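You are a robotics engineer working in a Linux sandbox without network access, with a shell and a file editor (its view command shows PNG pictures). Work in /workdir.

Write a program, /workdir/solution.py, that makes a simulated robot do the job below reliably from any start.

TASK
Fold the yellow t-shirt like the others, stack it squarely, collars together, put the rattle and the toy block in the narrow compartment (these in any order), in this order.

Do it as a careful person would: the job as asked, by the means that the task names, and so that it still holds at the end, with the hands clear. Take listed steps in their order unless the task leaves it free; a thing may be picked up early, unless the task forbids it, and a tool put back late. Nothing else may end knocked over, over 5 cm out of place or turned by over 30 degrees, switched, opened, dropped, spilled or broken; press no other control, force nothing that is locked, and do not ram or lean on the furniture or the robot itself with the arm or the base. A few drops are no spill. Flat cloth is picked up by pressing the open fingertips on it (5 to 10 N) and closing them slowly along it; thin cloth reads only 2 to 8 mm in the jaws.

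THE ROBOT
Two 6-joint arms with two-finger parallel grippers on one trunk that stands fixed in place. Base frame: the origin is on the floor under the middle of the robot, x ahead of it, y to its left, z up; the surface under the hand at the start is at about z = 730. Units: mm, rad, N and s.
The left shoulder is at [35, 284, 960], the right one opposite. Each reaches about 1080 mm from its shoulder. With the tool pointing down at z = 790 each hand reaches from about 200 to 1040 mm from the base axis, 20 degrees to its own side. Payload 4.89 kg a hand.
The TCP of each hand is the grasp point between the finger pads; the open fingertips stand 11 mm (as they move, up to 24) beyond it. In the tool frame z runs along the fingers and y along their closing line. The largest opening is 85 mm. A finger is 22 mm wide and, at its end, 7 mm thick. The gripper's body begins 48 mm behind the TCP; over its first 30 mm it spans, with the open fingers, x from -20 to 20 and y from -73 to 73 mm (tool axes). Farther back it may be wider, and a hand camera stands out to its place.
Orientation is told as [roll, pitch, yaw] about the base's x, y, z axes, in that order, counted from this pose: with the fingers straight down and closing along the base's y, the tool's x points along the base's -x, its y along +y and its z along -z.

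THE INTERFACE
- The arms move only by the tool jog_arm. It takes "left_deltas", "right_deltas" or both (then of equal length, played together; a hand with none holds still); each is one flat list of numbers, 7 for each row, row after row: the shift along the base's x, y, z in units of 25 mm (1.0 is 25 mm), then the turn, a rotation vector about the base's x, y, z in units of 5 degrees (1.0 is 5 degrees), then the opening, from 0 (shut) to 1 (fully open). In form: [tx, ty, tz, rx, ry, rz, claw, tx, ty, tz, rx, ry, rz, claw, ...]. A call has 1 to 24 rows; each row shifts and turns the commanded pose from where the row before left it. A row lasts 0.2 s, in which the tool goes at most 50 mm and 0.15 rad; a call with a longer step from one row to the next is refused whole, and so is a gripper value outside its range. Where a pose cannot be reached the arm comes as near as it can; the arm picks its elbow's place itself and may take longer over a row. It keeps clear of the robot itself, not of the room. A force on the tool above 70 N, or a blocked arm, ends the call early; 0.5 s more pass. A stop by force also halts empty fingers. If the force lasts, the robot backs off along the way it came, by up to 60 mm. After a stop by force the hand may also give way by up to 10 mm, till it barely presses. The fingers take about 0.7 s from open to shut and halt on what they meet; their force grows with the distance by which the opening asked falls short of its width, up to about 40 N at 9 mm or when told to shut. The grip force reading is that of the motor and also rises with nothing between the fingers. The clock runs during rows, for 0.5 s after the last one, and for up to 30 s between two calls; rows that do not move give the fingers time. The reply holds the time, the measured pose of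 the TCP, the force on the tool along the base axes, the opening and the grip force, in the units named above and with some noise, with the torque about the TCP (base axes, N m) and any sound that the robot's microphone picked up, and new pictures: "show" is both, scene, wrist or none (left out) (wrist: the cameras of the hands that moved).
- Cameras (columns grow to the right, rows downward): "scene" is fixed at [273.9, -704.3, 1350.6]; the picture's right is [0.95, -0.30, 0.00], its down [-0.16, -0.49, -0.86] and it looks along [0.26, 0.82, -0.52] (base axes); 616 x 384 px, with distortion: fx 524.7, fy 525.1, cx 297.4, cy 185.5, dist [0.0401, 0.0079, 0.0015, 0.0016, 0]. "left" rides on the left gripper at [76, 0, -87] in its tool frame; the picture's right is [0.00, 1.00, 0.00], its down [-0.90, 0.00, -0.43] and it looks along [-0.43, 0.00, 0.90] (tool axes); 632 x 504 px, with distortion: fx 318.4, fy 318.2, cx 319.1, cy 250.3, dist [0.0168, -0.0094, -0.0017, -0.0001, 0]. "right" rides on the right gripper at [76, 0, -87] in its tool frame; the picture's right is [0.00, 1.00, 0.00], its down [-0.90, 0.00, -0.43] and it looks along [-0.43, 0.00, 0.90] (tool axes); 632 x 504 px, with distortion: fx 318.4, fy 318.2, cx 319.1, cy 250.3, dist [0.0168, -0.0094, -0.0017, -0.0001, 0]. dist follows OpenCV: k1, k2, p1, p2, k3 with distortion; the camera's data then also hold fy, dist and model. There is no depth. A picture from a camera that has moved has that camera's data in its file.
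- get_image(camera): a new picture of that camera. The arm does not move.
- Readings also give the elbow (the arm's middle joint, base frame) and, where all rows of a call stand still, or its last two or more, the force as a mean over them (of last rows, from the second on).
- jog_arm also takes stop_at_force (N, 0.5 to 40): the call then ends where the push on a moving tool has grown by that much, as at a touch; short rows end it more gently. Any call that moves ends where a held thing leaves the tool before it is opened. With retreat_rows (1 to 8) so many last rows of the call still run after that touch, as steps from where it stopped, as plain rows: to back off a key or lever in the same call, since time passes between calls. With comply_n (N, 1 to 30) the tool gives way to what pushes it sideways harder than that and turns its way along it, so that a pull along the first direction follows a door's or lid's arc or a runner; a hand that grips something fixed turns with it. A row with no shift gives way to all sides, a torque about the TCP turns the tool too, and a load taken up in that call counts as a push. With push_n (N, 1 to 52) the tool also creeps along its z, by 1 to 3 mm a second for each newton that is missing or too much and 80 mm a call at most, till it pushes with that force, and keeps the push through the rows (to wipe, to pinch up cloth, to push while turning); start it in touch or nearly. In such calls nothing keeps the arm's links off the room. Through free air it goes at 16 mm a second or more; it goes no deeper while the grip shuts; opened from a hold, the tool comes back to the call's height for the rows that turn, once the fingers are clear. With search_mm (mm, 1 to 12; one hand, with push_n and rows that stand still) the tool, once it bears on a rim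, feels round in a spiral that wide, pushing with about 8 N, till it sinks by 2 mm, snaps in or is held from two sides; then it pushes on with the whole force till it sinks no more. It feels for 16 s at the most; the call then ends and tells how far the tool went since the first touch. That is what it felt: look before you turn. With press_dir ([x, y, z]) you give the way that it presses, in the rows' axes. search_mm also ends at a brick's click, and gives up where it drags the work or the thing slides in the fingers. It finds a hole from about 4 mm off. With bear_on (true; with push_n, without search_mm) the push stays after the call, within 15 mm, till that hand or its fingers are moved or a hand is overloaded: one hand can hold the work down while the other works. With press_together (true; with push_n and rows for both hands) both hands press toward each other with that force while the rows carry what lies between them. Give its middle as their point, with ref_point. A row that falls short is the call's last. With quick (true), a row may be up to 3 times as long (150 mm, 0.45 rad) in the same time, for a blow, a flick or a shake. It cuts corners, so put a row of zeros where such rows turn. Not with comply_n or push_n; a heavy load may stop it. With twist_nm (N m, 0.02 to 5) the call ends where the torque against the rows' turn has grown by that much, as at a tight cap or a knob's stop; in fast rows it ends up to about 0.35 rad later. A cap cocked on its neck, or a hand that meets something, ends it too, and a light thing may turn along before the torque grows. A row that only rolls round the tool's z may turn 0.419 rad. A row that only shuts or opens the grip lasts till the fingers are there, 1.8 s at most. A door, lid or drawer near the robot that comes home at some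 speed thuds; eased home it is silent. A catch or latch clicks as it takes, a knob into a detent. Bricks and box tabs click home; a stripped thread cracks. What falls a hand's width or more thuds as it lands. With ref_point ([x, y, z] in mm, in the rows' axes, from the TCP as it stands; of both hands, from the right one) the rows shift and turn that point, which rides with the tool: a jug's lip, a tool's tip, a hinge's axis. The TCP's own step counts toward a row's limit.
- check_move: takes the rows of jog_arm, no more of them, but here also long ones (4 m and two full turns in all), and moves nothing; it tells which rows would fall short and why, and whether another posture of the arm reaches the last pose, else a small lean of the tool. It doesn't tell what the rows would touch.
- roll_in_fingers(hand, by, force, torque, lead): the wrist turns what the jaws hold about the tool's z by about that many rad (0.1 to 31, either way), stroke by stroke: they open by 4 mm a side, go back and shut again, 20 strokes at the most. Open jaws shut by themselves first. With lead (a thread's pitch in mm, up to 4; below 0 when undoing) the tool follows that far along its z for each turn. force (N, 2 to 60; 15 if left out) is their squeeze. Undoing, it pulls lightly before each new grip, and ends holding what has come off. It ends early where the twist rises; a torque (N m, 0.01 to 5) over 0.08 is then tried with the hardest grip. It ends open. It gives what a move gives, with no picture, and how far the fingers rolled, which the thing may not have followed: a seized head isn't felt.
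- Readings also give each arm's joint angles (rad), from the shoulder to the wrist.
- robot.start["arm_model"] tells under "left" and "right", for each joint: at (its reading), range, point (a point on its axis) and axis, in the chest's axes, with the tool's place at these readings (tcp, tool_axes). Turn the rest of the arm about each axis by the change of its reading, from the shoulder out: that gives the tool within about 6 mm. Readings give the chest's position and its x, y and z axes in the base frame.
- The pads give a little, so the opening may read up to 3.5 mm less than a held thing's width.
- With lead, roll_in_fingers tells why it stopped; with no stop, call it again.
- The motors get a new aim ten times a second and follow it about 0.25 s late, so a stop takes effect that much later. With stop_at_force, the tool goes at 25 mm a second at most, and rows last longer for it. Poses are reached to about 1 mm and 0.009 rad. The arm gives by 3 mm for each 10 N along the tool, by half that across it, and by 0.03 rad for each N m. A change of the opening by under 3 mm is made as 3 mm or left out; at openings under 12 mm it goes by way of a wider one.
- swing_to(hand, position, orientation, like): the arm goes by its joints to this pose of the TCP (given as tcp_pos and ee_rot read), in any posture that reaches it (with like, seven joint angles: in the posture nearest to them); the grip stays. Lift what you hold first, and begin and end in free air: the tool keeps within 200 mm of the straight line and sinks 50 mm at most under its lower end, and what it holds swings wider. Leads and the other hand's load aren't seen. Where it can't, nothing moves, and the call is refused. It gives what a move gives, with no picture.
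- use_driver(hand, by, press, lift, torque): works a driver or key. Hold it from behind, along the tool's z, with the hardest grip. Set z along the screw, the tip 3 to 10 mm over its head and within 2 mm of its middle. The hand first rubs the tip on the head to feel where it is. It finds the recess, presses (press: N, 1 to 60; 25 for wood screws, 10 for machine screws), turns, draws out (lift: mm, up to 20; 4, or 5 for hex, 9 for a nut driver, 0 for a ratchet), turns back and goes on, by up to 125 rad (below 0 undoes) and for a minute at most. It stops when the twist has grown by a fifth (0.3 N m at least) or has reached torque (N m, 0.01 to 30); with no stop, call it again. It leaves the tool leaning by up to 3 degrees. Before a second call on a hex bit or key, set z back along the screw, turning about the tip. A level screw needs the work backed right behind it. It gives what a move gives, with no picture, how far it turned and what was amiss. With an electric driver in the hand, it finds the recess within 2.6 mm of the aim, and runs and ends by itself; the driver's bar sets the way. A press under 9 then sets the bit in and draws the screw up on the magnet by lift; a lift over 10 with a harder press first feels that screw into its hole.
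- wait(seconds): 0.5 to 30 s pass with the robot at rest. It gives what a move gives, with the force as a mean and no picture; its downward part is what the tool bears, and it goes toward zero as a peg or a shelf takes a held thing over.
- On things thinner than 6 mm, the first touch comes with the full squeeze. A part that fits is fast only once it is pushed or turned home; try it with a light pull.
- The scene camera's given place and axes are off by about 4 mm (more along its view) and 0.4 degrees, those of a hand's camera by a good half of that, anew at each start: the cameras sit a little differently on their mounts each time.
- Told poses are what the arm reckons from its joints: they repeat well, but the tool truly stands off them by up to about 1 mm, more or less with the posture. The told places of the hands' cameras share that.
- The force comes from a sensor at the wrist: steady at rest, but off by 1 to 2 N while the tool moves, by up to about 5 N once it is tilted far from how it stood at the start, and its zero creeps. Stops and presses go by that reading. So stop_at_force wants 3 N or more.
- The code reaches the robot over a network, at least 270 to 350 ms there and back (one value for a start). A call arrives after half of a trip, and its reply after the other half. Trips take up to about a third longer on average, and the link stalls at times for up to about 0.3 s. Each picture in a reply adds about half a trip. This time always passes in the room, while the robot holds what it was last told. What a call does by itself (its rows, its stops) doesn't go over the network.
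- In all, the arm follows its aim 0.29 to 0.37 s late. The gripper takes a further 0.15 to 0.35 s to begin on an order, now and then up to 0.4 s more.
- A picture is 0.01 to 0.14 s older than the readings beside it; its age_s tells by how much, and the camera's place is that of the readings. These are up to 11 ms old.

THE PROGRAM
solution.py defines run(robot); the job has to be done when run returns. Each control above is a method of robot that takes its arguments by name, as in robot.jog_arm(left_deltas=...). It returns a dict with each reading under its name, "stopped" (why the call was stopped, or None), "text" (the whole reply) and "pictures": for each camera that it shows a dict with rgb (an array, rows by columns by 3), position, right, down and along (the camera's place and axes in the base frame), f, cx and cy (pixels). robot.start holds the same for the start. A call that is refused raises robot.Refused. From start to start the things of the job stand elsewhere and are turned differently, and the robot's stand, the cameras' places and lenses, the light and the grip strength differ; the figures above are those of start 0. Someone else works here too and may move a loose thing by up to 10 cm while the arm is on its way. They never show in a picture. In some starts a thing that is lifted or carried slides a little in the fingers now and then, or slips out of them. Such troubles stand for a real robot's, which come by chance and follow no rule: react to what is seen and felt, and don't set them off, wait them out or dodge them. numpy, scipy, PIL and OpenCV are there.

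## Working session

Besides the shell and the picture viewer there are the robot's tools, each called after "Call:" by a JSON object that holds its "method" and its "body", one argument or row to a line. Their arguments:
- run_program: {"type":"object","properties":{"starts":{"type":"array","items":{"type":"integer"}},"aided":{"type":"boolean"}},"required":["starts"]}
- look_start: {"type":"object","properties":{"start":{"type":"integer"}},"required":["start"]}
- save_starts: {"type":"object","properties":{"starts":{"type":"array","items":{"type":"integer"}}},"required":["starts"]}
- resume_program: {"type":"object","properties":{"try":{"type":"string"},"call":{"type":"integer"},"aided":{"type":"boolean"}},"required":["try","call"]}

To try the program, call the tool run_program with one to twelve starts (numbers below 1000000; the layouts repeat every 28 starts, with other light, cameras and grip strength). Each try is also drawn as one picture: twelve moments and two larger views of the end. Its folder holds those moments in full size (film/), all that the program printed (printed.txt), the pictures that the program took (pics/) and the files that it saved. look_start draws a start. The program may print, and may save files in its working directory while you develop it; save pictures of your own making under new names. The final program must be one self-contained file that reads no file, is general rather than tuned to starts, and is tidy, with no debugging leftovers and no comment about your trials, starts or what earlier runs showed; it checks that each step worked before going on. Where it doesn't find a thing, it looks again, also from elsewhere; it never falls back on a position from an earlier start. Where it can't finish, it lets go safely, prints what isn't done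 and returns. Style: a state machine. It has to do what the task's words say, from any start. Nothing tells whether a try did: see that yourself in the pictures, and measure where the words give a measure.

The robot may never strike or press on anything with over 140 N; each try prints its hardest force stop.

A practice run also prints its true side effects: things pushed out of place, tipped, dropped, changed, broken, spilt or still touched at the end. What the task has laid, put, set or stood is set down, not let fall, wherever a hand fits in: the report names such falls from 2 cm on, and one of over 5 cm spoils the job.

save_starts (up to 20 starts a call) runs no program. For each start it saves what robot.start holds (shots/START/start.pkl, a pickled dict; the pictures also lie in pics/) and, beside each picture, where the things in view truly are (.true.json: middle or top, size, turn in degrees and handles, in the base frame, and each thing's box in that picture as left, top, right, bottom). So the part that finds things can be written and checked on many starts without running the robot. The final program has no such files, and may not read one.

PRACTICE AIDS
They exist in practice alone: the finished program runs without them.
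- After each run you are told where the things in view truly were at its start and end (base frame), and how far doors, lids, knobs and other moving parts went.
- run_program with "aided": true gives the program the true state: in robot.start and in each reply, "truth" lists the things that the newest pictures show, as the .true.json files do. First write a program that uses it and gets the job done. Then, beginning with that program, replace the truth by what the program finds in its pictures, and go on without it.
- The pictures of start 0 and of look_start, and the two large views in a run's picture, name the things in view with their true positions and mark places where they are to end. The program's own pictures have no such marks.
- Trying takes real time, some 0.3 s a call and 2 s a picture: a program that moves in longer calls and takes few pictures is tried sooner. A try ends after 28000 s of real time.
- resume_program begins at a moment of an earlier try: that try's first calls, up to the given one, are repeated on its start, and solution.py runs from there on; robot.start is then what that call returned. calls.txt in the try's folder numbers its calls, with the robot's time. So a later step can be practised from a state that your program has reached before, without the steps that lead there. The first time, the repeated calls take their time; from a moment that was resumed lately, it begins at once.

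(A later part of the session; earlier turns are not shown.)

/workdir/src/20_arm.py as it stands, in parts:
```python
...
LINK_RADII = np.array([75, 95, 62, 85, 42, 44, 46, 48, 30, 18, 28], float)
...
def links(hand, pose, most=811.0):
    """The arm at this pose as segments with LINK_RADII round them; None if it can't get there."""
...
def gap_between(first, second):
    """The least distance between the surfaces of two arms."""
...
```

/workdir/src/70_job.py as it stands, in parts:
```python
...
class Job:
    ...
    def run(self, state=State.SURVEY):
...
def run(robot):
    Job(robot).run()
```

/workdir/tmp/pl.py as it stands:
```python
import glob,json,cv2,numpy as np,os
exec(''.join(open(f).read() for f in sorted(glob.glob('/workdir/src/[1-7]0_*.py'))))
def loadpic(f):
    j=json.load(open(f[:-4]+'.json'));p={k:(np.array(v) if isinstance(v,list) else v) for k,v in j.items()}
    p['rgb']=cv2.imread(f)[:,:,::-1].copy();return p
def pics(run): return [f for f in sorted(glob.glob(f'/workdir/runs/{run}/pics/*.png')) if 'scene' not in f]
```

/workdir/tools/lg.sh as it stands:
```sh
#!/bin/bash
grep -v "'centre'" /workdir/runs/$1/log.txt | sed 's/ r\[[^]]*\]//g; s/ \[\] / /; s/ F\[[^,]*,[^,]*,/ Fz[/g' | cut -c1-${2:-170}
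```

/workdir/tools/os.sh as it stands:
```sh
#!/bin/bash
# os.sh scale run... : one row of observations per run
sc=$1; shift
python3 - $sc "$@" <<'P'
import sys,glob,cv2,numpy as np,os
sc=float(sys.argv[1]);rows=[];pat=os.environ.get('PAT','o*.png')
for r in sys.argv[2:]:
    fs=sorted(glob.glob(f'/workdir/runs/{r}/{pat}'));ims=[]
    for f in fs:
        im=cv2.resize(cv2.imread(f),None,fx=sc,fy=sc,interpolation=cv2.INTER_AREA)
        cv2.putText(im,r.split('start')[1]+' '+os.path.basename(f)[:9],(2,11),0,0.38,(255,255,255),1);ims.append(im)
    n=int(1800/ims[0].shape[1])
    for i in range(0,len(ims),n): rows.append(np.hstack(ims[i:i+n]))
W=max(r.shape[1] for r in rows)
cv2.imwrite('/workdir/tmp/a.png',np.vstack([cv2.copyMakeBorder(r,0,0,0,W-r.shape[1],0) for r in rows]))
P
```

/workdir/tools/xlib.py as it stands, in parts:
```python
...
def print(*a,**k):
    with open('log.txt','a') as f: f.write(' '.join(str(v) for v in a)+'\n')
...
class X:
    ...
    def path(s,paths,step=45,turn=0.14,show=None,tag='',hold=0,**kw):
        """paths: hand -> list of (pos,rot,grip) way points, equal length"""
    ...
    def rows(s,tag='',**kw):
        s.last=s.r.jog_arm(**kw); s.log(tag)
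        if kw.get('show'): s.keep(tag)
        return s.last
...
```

View /workdir/tmp/a.png

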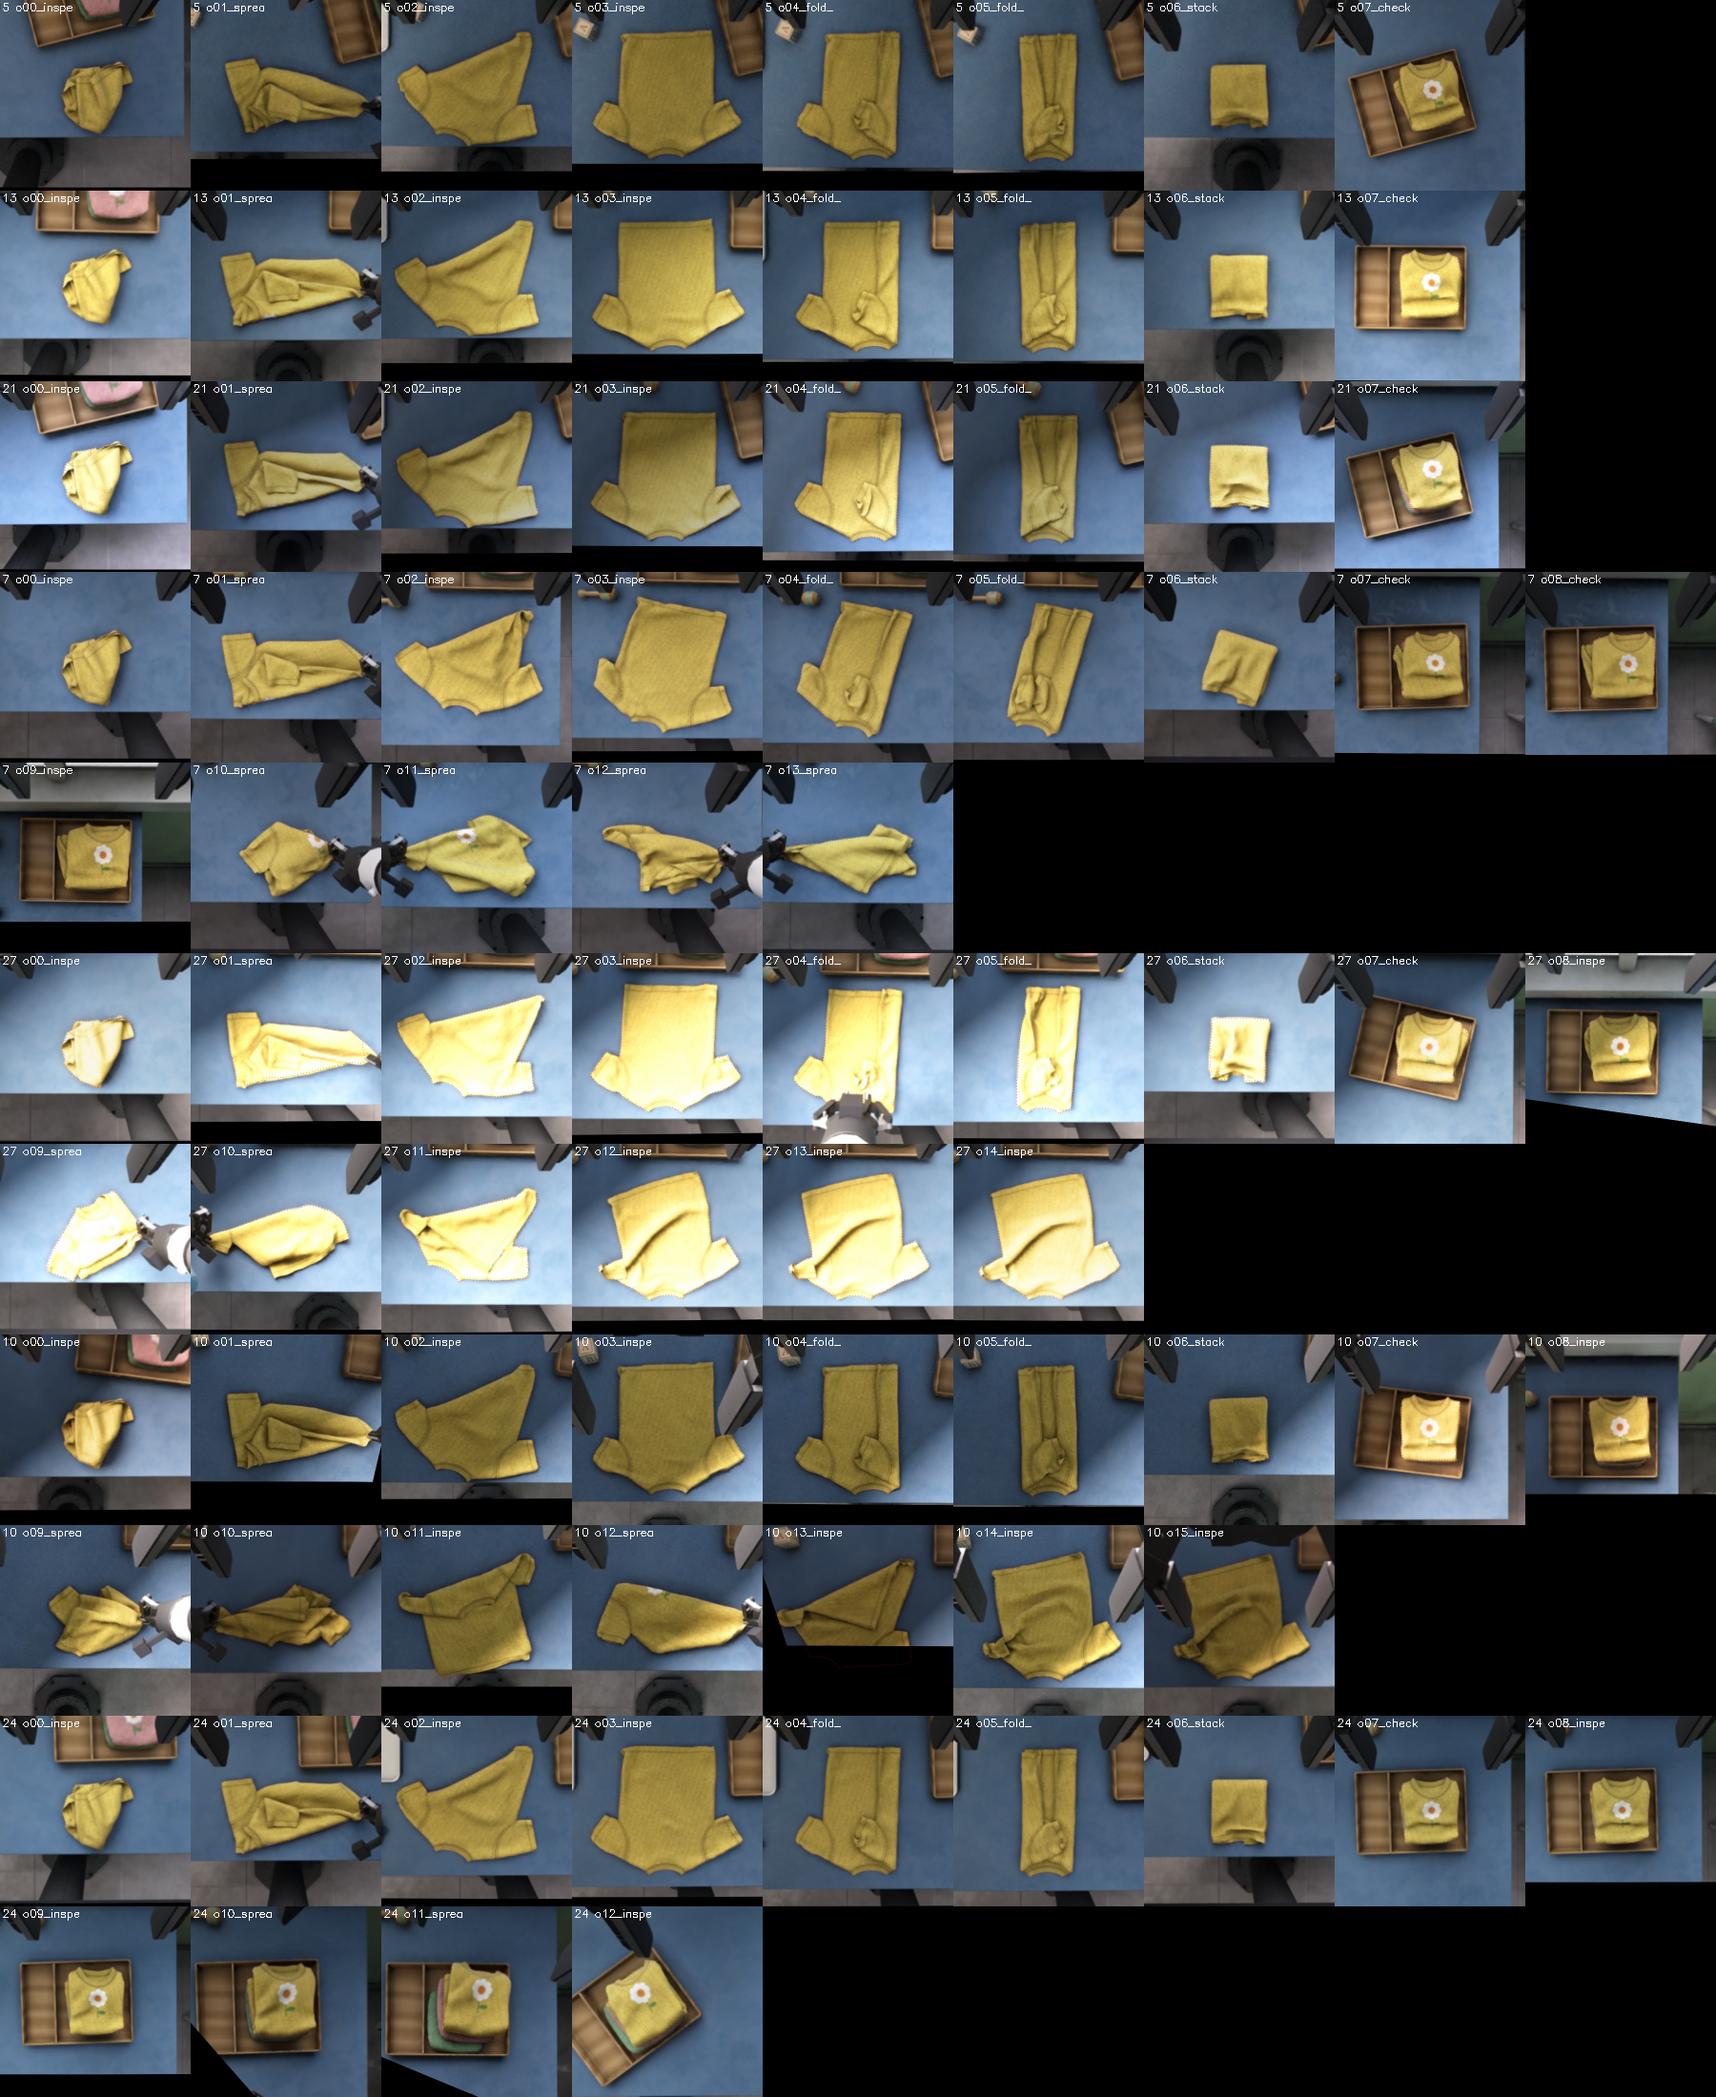

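```bash
cd /workdir && cat > tools/oc.py <<'E'
#!/usr/bin/env python3
# oc.py scale crop pattern run...  : centre crops of observations, one row per run
import sys,glob,cv2,numpy as np,os
sc=float(sys.argv[1]);c=int(sys.argv[2]);pat=sys.argv[3];rows=[]
for r in sys.argv[4:]:
    ims=[]
    for f in sorted(sum((glob.glob(f'/workdir/runs/{r}/{p}') for p in pat.split(',')),[])):
        im=cv2.imread(f);h=im.shape[0]//2;im=im[max(0,h-c):h+c,max(0,h-c):h+c] if c else im
        im=cv2.resize(im,None,fx=sc,fy=sc,interpolation=cv2.INTER_AREA if sc<1 else cv2.INTER_CUBIC)
        cv2.putText(im,r.split('start')[1]+' '+os.path.basename(f)[:7],(2,11),0,0.4,(255,255,255),1);ims.append(im)
    if ims: rows.append(np.hstack(ims))
W=max(r.shape[1] for r in rows);rows=[cv2.copyMakeBorder(r,0,0,0,W-r.shape[1],0) for r in rows]
n=max(1,1800//W)
while len(rows)%n: rows.append(rows[0]*0)
cv2.imwrite('/workdir/tmp/a.png',np.vstack([np.hstack(rows[i:i+n]) for i in range(0,len(rows),n)]))
E
chmod +x tools/oc.py; tools/oc.py 1.15 150 'o0[4-7]*' 028_start5 028_start7 028_start27 028_start24;  for s in 5 7 27; do echo "## $s"; awk '/== FOLD_SIDES/{f=1} /== STACK/{f=0} f' runs/028_start$s/log.txt | grep -v "truth\|outline" | cut -c1-230 | head -19; done
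```

```text
## 5
== FOLD_SIDES call 46 t=125 real 377
    plan left [794 -67 760 y0 l0] [794 -62 778 y0 l0] [794 -50 794 y0 l0] [794 -33 802 y0 l0] [794 -16 798 y0 l0] [794 -3 785 y0 l0] [794 2 766 y0 l0]
    plan right [559 -141 760 y0 l0] [559 -136 764 y0 l0] [559 -65 837 y0 l0] [559 -36 845 y0 l0] [558 -6 841 y0 l0] [558 65 778 y0 l0] [558 69 770 y0 l0]
    pinch left[794 -67 756 y1 l0] w2.5 right[560 -141 756 y1 l0] w2.8
    carry left[793 1 764 y1 l0] w2.5 right[558 69 767 y1 l0] w2.8
== FOLD_SIDES call 56 t=149 real 445
    plan left [790 151 760 y0 l0] [790 148 778 y0 l0] [790 138 794 y0 l0] [790 124 802 y0 l0] [790 111 798 y0 l0] [790 101 785 y0 l0] [790 98 766 y0 l0]
    plan right [555 226 760 y0 l10] [555 222 764 y0 l10] [555 153 835 y0 l10] [556 124 843 y0 l10] [556 96 838 y0 l10] [556 27 778 y0 l10] [556 23 770 y0 l10]
    pinch left[789 152 756 y0 l0] w4.0 right[556 225 757 y1 l10] w3.2
    carry left[789 97 763 y0 l0] w3.5 right[556 23 767 y1 l10] w3.2
== FOLD_HALF call 66 t=179 real 547
    squared  (F(637 50 -0) 350.5 157.6)
    plan left [797 108 761 y-90 l0] [791 108 767 y-90 l0] [690 108 869 y-90 l0] [648 108 881 y-90 l0] [607 108 874 y-90 l0] [505 108 786 y-90 l0] [499 108 775 y-90 l0]
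    plan right [803 -8 761 y90 l0] [797 -8 767 y90 l0] [691 -8 869 y90 l0] [648 -8 881 y90 l0] [605 -8 874 y90 l0] [499 -8 786 y90 l0] [493 -8 775 y90 l0]
    pinch left[797 108 758 y-90 l0] w3.2 right[803 -8 758 y90 l0] w6.0
    carry left[500 108 773 y-90 l0] w3.2 right[492 -8 773 y90 l0] w2.8
## 7
== FOLD_SIDES call 67 t=180 real 471
    plan left [361 39 760 y-14 l0] [362 43 764 y-14 l0] [379 113 837 y-14 l0] [386 141 846 y-14 l0] [394 170 841 y-14 l0] [411 240 778 y-14 l0] [412 244 770 y-14 l0]
    plan right [612 50 760 y-14 l0] [613 55 778 y-14 l0] [616 67 794 y-14 l0] [620 84 802 y-14 l0] [624 101 798 y-14 l0] [628 113 785 y-14 l0] [629 118 766 y-14 l0]
    pinch left[361 39 756 y-14 l0] w2.5 right[613 51 757 y-14 l0] w2.8
    carry left[412 244 768 y-14 l0] w2.5 right[628 117 764 y-14 l0] w2.8
== FOLD_SIDES call 77 t=211 real 578
    plan left [427 379 760 y-14 l0] [426 377 762 y-14 l0] [415 331 820 y-14 l0] [410 312 826 y-14 l0] [405 293 823 y-14 l0] [394 247 776 y-14 l0] [393 244 770 y-14 l0]
    plan right [654 262 760 y-14 l0] [653 259 778 y-14 l0] [651 250 794 y-14 l0] [648 239 802 y-14 l0] [646 228 798 y-14 l0] [643 219 785 y-14 l0] [643 216 766 y-14 l0]
    pinch left[428 380 757 y-14 l0] w2.0 right[655 262 758 y-14 l0] w3.2
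    carry left[392 244 768 y-14 l0] w1.5 right[642 216 764 y-14 l0] w3.2
== FOLD_HALF call 87 t=246 real 710
    squared  (F(488 210 -16) 358.4 161.4)
    plan left [655 222 761 y-106 l0] [649 223 767 y-106 l0] [551 252 869 y-106 l0] [511 263 881 y-106 l0] [470 275 874 y-106 l0] [372 303 786 y-106 l0] [367 304 775 y-106 l0]
    plan right [635 105 761 y74 l10] [629 107 767 y74 l10] [522 138 869 y74 l10] [478 150 881 y74 l10] [434 163 874 y74 l10] [328 193 786 y74 l10] [322 195 775 y74 l10]
    pinch left[655 221 758 y-106 l0] w3.2 right[636 106 760 y74 l10] w3.2
    carry left[367 305 773 y-106 l0] w3.2 right[322 194 773 y74 l10] w3.2
## 27
== FOLD_SIDES call 57 t=156 real 464
    plan left [641 128 760 y-2 l0] [641 133 778 y-2 l0] [642 146 794 y-2 l0] [642 165 802 y-2 l0] [643 183 798 y-2 l0] [643 196 785 y-2 l0] [644 201 766 y-2 l0]
    plan right [403 67 760 y-2 l0] [403 71 764 y-2 l0] [405 142 836 y-2 l0] [406 171 845 y-2 l0] [407 200 840 y-2 l0] [410 271 778 y-2 l0] [410 275 770 y-2 l0]
    pinch left[642 128 756 y-2 l0] w2.7 right[403 67 756 y-2 l1] w2.3
    carry left[643 202 764 y-2 l0] w2.3 right[410 275 768 y-2 l1] w2.3
== FOLD_SIDES call 66 t=179 real 540
    plan left [646 347 760 y-2 l10] [646 343 778 y-2 l10] [645 334 794 y-2 l10] [645 322 802 y-2 l10] [644 309 798 y-2 l10] [644 300 785 y-2 l10] [644 297 766 y-2 l10]
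    plan right [417 438 760 y-2 l10] [417 434 764 y-2 l10] [414 361 839 y-2 l10] [413 331 847 y-2 l10] [412 301 842 y-2 l10] [410 228 778 y-2 l10] [409 224 770 y-2 l10]
    pinch left[646 346 757 y-2 l10] w2.3 right[418 438 756 y-2 l10] w3.1
    carry left[643 298 764 y-2 l10] w2.3 right[409 224 767 y-2 l10] w2.7
== FOLD_HALF call 76 t=213 real 664
    squared  (F(487 251 -5) 354.1 157.4)
    plan left [649 294 761 y-95 l0] [643 295 767 y-95 l0] [543 304 869 y-95 l0] [502 308 881 y-95 l0] [461 311 874 y-95 l0] [361 321 786 y-95 l0] [355 321 775 y-95 l0]
    plan right [649 176 761 y85 l10] [643 177 767 y85 l10] [535 187 869 y85 l10] [491 191 881 y85 l10] [447 195 874 y85 l10] [340 205 786 y85 l10] [334 205 775 y85 l10]
    pinch left[649 294 758 y-95 l0] w3.1 right[648 178 758 y85 l10] w3.1
    carry left[355 321 773 y-95 l0] w3.1 right[334 205 772 y85 l10] w3.1
```

View /workdir/tmp/a.png

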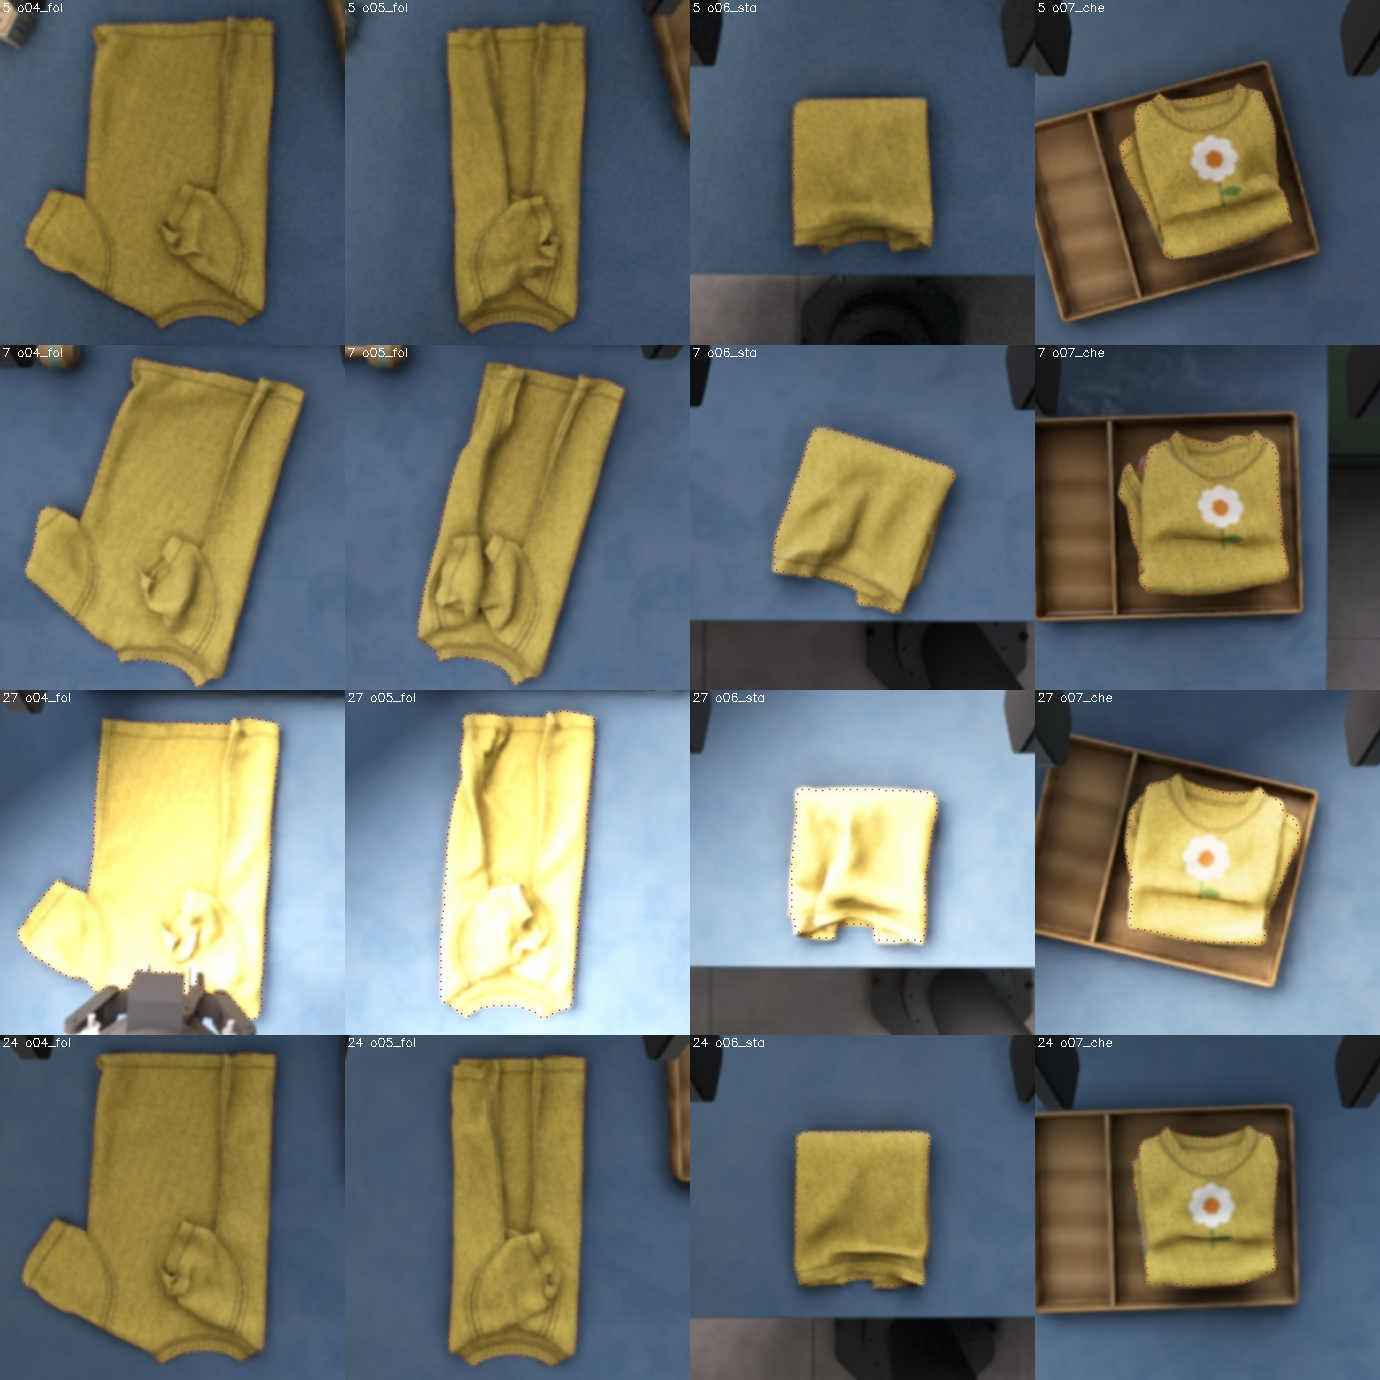

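```bash
cd /workdir && for s in 5 13 21 7 27 10 24 19 22; do echo -n "$s: "; grep truth runs/028_start$s/log.txt | sed 's/.*top \([0-9]*\).*/\1/' | tr '\n' ' '; echo; done; grep -B8 -A3 '!!' runs/028_start22/log.txt | cut -c1-700; grep -B5 -A1 '!!' runs/028_start19/log.txt | cut -c1-260; grep -n "real" runs/028_start19/log.txt | tail -2;  ls runs/026_start11 | grep "^v"
```

```text
5: 800 774 757 752 757 763 769 809 809 
13: 800 761 758 751 754 762 765 808 808 
21: 800 763 757 752 755 758 765 815 
7: 800 761 762 755 757 764 769 809 809 808 775 785 777 772 
27: 800 762 765 752 753 764 776 808 808 766 769 757 762 762 763 
10: 800 762 758 749 755 759 764 810 810 781 772 758 765 761 758 761 
24: 800 762 758 751 754 756 766 809 810 810 811 810 
19: 800 767 766 756 749 756 757 776 783 770 790 766 765 751 766 763 770 815 814 
22: 800 762 758 760 758 760 776 769 755 762 758 
    carry left[550 141 764 y3 l0] w3.2 right[312 201 768 y3 l0] w1.9
    truth [386.0, 195.0, 736.0] top 758.0 open 0.74 corners [[243.0, 93.0, 739.0], [566.0, 103.0, 742.0], [550.0, 300.0, 732.0], [292.0, 349.0, 739.0]]
    outline [390. 204.] area 75276 pic 13
== FOLD_SIDES call 69 t=196 real 540
    plan left [546 284 760 y2 l0] [547 281 778 y2 l0] [547 273 794 y2 l0] [547 261 802 y2 l0] [548 250 798 y2 l0] [548 241 785 y2 l0] [548 238 766 y2 l0]
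    plan right [295 341 760 y2 l0] [295 338 763 y2 l0] [298 285 826 y2 l0] [299 263 833 y2 l0] [300 241 829 y2 l0] [302 188 777 y2 l0] [302 185 770 y2 l0]
    TEXT clock: 203.6 | left_tcp_pos: [547.3, 284.9, 854.3] | left_ee_rot: [0.0, 0.009, 0.045] | left_contact_force: [-0.4, -0.2, -0.3] | left_ft_torque: [0.04, -0.07, 0.01] | left_gripper_width: 30.0 | left_gripper_force: 0.1 | left_joint angles: [0.002, 0.258, 0.0, 2.084, 2.335, 1.569, 0.049] | left_elbow: [169.3, 413.0, 1371.1] | right_tcp_pos: [294.4, 335.6, 861.6] | right_ee_rot: [-0.005, 0.0, 0.042] | right_contact_force: [0.5, 0.4, 0.3] | right_ft_torque: [-0.05, 0.06, 0.02] | right_gripper_width: 30.0 | right_gripper_force: 0.2 | right_joint angles: [1.1, 0.836, 0.0, 1.105, 1.934, 1.574, 1.058] | right_elbow: [197.2, -136.0, 1245.0] | right hand out of reach, approached as far as the
    pinch left[547 285 854 y3 l1] w30.0 right[294 336 862 y2 l0] w30.0
  !! Setback a hand fell short of its aim | line 1363
== INSPECT call 71 t=204 real 546
    outline [390. 204.] area 75398 pic 14
    shoulders  (5.5 F(222 255 -17))
    outline [686.  35.] area 73550 pic 18
== FOLD_SIDES call 81 t=224 real 614
    plan left [839 114 760 y1 l0] [840 110 778 y1 l0] [840 100 794 y1 l0] [840 86 802 y1 l0] [840 72 798 y1 l0] [840 62 785 y1 l0] [840 59 766 y1 l0]
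    plan right [606 189 760 y1 l0] [606 185 764 y1 l0] [607 113 837 y1 l0] [608 84 846 y1 l0] [609 54 841 y1 l0] [610 -17 778 y1 l0] [610 -22 770 y1 l0]
    pinch left[330 679 1050 y0 l0] w84.9 right[401 -420 1030 y0 l0] w35.7
  !! Setback there is no free way for a hand | line 1363
== INSPECT call 82 t=230 real 618
--
    whole  (44.3 F(481 -51 40))
== LAY_FLAT call 147 t=435 real 1516
    plan left [478 120 760 y-82 l0] [529 149 1000 y-82 l0] [858 125 1115 y-115 l9] [858 125 1080 y-115 l3] [621 125 800 y-115 l0] [567 125 762 y-115 l0]
    plan right [616 -88 760 y-32 l0] [662 -53 1000 y-32 l0] [858 -117 1115 y-65 l9] [858 -117 1080 y-65 l6] [621 -117 800 y-65 l0] [567 -117 762 y-65 l0]
    pinch left[478 120 822 y-81 l0] w36.0 right[616 -88 823 y-32 l0] w36.3
  !! Missed the cloth was missed | line 1352
== INSPECT call 153 t=461 real 1603
174:== PUT_TOYS call 274 t=806 real 2319
175:end call 279 t=821 real 2329
vF96.png
vL93.png
```

```bash
cd /workdir && tools/os.sh 0.5 028_start19 028_start22
```

```text
(no output)
```

View /workdir/tmp/a.png

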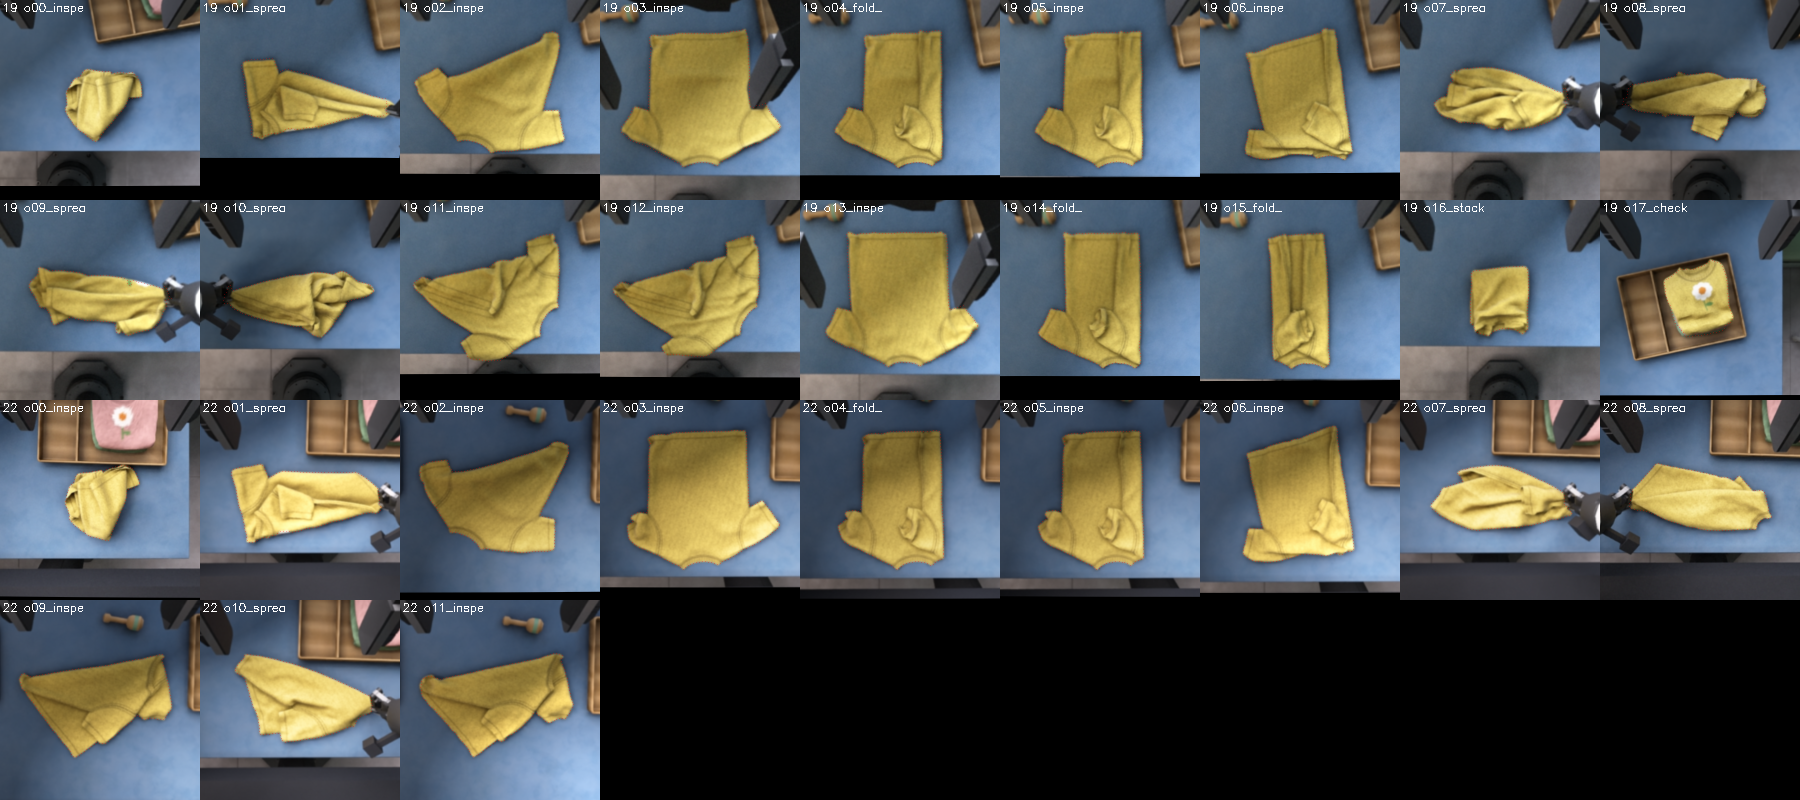

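```bash
cd /workdir && grep TEXT runs/028_start22/log.txt | cut -c690-1000; grep -h TEXT runs/0[12]*/log.txt | grep -o "| [a-z]* hand out of reach.*" | cut -c1-200 | sort | uniq -c; python3 - <<'E'
exec(open('/workdir/tmp/pl.py').read())
L=links('left',np.array([547.3,284.9,854.3,0.045,0,0]));R=links('right',np.array([294.4,335.6,861.6,0.042,0,0]));R2=links('right',np.array([295,341,855,0.042,0,0]))
def gaps(first,second):
    shares = np.linspace(0, 1, 9)[:, None]
    points = first[:, None, 0] + shares * (first[:, None, 1] - first[:, None, 0])
    starts, runs = second[:, 0], second[:, 1] - second[:, 0]
    offsets = points[:, :, None] - starts
    along = np.clip((offsets * runs).sum(-1) / (runs * runs).sum(-1), 0, 1)
    return (np.linalg.norm(offsets - along[..., None] * runs, axis=-1) - LINK_RADII[:, None, None] - LINK_RADII).min(1)
np.set_printoptions(precision=0,suppress=True,linewidth=200)
print(gaps(L,R)[:6]);print(gap_between(L,R2))
a=cv2.imread('/workdir/runs/026_start11/vL93.png');b=cv2.imread('/workdir/runs/026_start11/vF96.png')
f=cv2.imread('/workdir/runs/028_start24/film.png');print(f.shape)
cv2.imwrite('/workdir/tmp/a.png',cv2.resize(np.hstack([a,b]),None,fx=1.6,fy=1.6,interpolation=cv2.INTER_CUBIC))
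E
```

```text
 far as the arm can: row 18 (row 18: the arm would meet the other arm; short by 5.0 mm and 0.0 rad) | right joints allow a turn about the tool's z of: [1.92, -4.014] | chest position: [0.1, 0.1, 960.0] | chest axes: [[1.0, 0.0001, 0.0], [-0.0001, 1.0, -0.0001]
      1 | right hand out of reach, approached as far as the arm can: row 18 (row 18: the arm would meet the other arm; short by 5.0 mm and 0.0 rad) | right joints allow a turn about the tool's z of: [1.92, -4
[[690. 611. 437. 410. 289. 175. 165. 128. 133. 156.  78.]
 [510. 434. 285. 259. 205.  99.  95.  93. 109. 127.  36.]
 [565. 488. 239. 213. 163.  47.  44.  83. 144. 166.  76.]
 [652. 605. 235. 210. 195. 152. 149. 145. 337. 374. 296.]
 [793. 756. 409. 384. 146. 127.  32.  28. 154. 192. 135.]
 [697. 677. 432. 385.  43.  37.  59.  61. 146. 178. 119.]]
24.60414523241387
(1000, 1280, 3)
```

View /workdir/tmp/a.png

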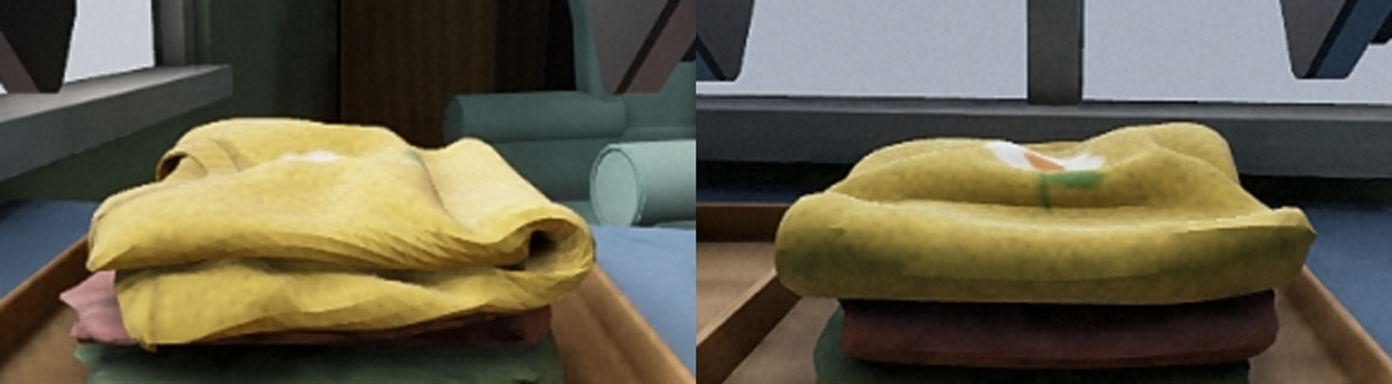

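```bash
cd /workdir && awk '/== MAKE_ROOM call 91/{f=1} f' runs/028_start24/log.txt | cut -c1-210 | grep -v "shoulders\|outline"; grep -h "carry\|pinch" runs/02[5-8]*/log.txt | grep -o " w[0-9.]*" | tr -d ' w' | awk '$1<2.2' | sort -n | uniq -c | tr '\n' ';'
```

```text
== MAKE_ROOM call 91 t=274 real 920
    tray F(662 -187 2) pile F(666 -238 4) toys {'toy block': F(913 69 15), 'rattle': F(905 -42 260)} edges [ 284.  983. -349.] {'trail': F(416 -1 0), 'spread': F(560 215 20), 'flat': F(320 143 0)}
== INSPECT call 93 t=276 real 925
== HANG call 95 t=280 real 929
    pinch right[741 -284 872 y63 l0] w36.0
  !! Missed the cloth was missed | line 1304
== INSPECT call 100 t=293 real 991
    truth [660.0, -243.0, 788.0] top 810.0 open 0.27 corners [[598.0, -312.0, 789.0], [746.0, -311.0, 781.0], [748.0, -175.0, 784.0], [586.0, -176.0, 795.0]]
== HANG call 102 t=296 real 995
    pinch right[743 -283 802 y54 l0] w1.2
    carry right[417 199 1197 y-47 l0] w0.8
    carry right[416 -201 770 y-48 l0] w0.8
== SPREAD call 108 t=323 real 1066
    truth [662.0, -243.0, 788.0] top 810.0 open 0.27 corners [[599.0, -312.0, 790.0], [748.0, -312.0, 781.0], [750.0, -177.0, 784.0], [589.0, -176.0, 798.0]]
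    plan left [766 -297 760 y110 l30]
    pinch left[756 -271 842 y111 l30] w36.0
  !! Missed the cloth was missed | line 1341
== SPREAD call 117 t=345 real 1129
    truth [661.0, -255.0, 787.0] top 811.0 open 0.28 corners [[734.0, -333.0, 758.0], [763.0, -204.0, 773.0], [595.0, -176.0, 793.0], [580.0, -316.0, 794.0]]
    pinch left[771 -228 761 y-95 l20] w5.2
    TEXT clock: 361.9 | left_tcp_pos: [612.9, -28.3, 954.4] | left_ee_rot: [0.028, -0.173, -0.88] | left_contact_force: [4.1, 2.8, -5.1] | left_ft_torque: [0.18, -0.44, -0.27] | left_gripper_width: 5.2 | left_g
    carry left[613 -28 954 y-50 l10] w5.2 right[387 -150 950 y-23 l3] w0.8
  !! Setback a move was stopped: stopped in row 14 (right hand): the force on the tool passed its limit at 84 N (the readings are from after the stop); the commanded pose is now the measured one | line 1346
== INSPECT call 129 t=387 real 1257
    truth [548.0, -119.0, 787.0] top 810.0 open 0.28 corners [[526.0, -219.0, 794.0], [654.0, -133.0, 756.0], [592.0, -16.0, 769.0], [445.0, -102.0, 793.0]]
== HANG call 135 t=401 real 1270
stopped (dev)
end call 135 t=401 real 1270
      3 0.8;      3 1.1;      1 1.2;      1 1.5;      2 1.6;      6 1.7;      3 1.9;     11 2.0;     22 2.1;
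```

View /workdir/runs/028_start24/film.png

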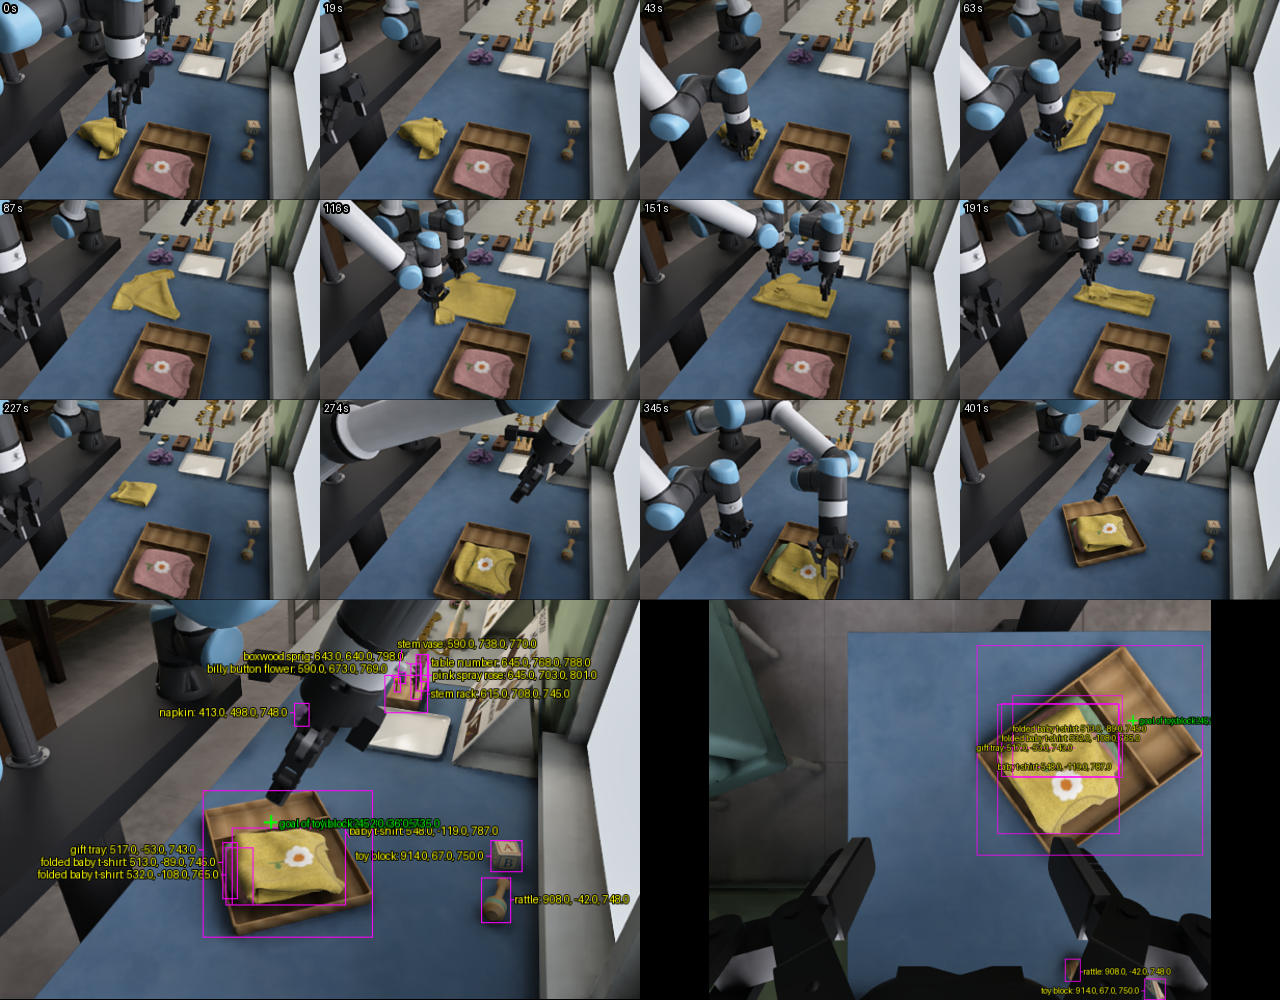

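```bash
cd /workdir && grep -H " w1\.[0-7]" runs/02[5-8]*/log.txt | cut -c6-130; grep -h "gripper_width: [01]\.\|gripper_width: -" -r runs/0[01]*/printed.txt | head -3 | cut -c1-200; grep -n "" runs/028_start24/calls.txt | sed -n 100,110p
```

```text
025_start2/log.txt:    pinch left[405 214 756 y-1 l0] w1.6 right[658 129 757 y-2 l0] w4.7
025_start2/log.txt:    carry left[400 23 768 y-1 l0] w1.6 right[656 92 764 y-1 l0] w3.1
027_start0/log.txt:    pinch left[363 127 758 y-115 l0] w1.7 right[363 -122 756 y115 l0] w2.5
027_start0/log.txt:    carry left[662 120 1112 y-115 l0] w1.7 right[661 -123 1112 y115 l0] w2.5
027_start0/log.txt:    carry left[412 119 799 y-115 l35] w1.7 right[412 -123 800 y115 l35] w2.5
027_start0/log.txt:    carry left[358 119 762 y-115 l35] w1.7 right[357 -123 762 y115 l35] w2.5
027_start0/log.txt:    pinch left[400 140 757 y-120 l0] w1.7 right[373 -148 758 y109 l1] w2.8
027_start0/log.txt:    carry left[662 139 1113 y-115 l0] w1.1 right[662 -142 1113 y115 l0] w2.8
027_start0/log.txt:    carry left[422 139 800 y-115 l35] w1.1 right[421 -143 800 y115 l35] w2.8
027_start0/log.txt:    carry left[368 140 762 y-115 l35] w1.1 right[369 -142 762 y115 l35] w2.8
028_start10/log.txt:    carry left[602 69 768 y2 l0] w1.7 right[848 1 764 y2 l0] w2.4
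028_start24/log.txt:    pinch right[743 -283 802 y54 l0] w1.2
028_start7/log.txt:    carry left[392 244 768 y-14 l0] w1.5 right[642 216 764 y-14 l0] w3.2
100:100 293.2 s jog_arm
101:101 296.1 s jog_arm
102:102 296.5 s get_image
103:103 299.6 s jog_arm
104:104 301.2 s jog_arm
105:105 308.8 s jog_arm
106:106 314.7 s jog_arm
107:107 317.9 s jog_arm
108:108 322.9 s jog_arm
109:109 327.1 s jog_arm
110:110 327.4 s get_image
```

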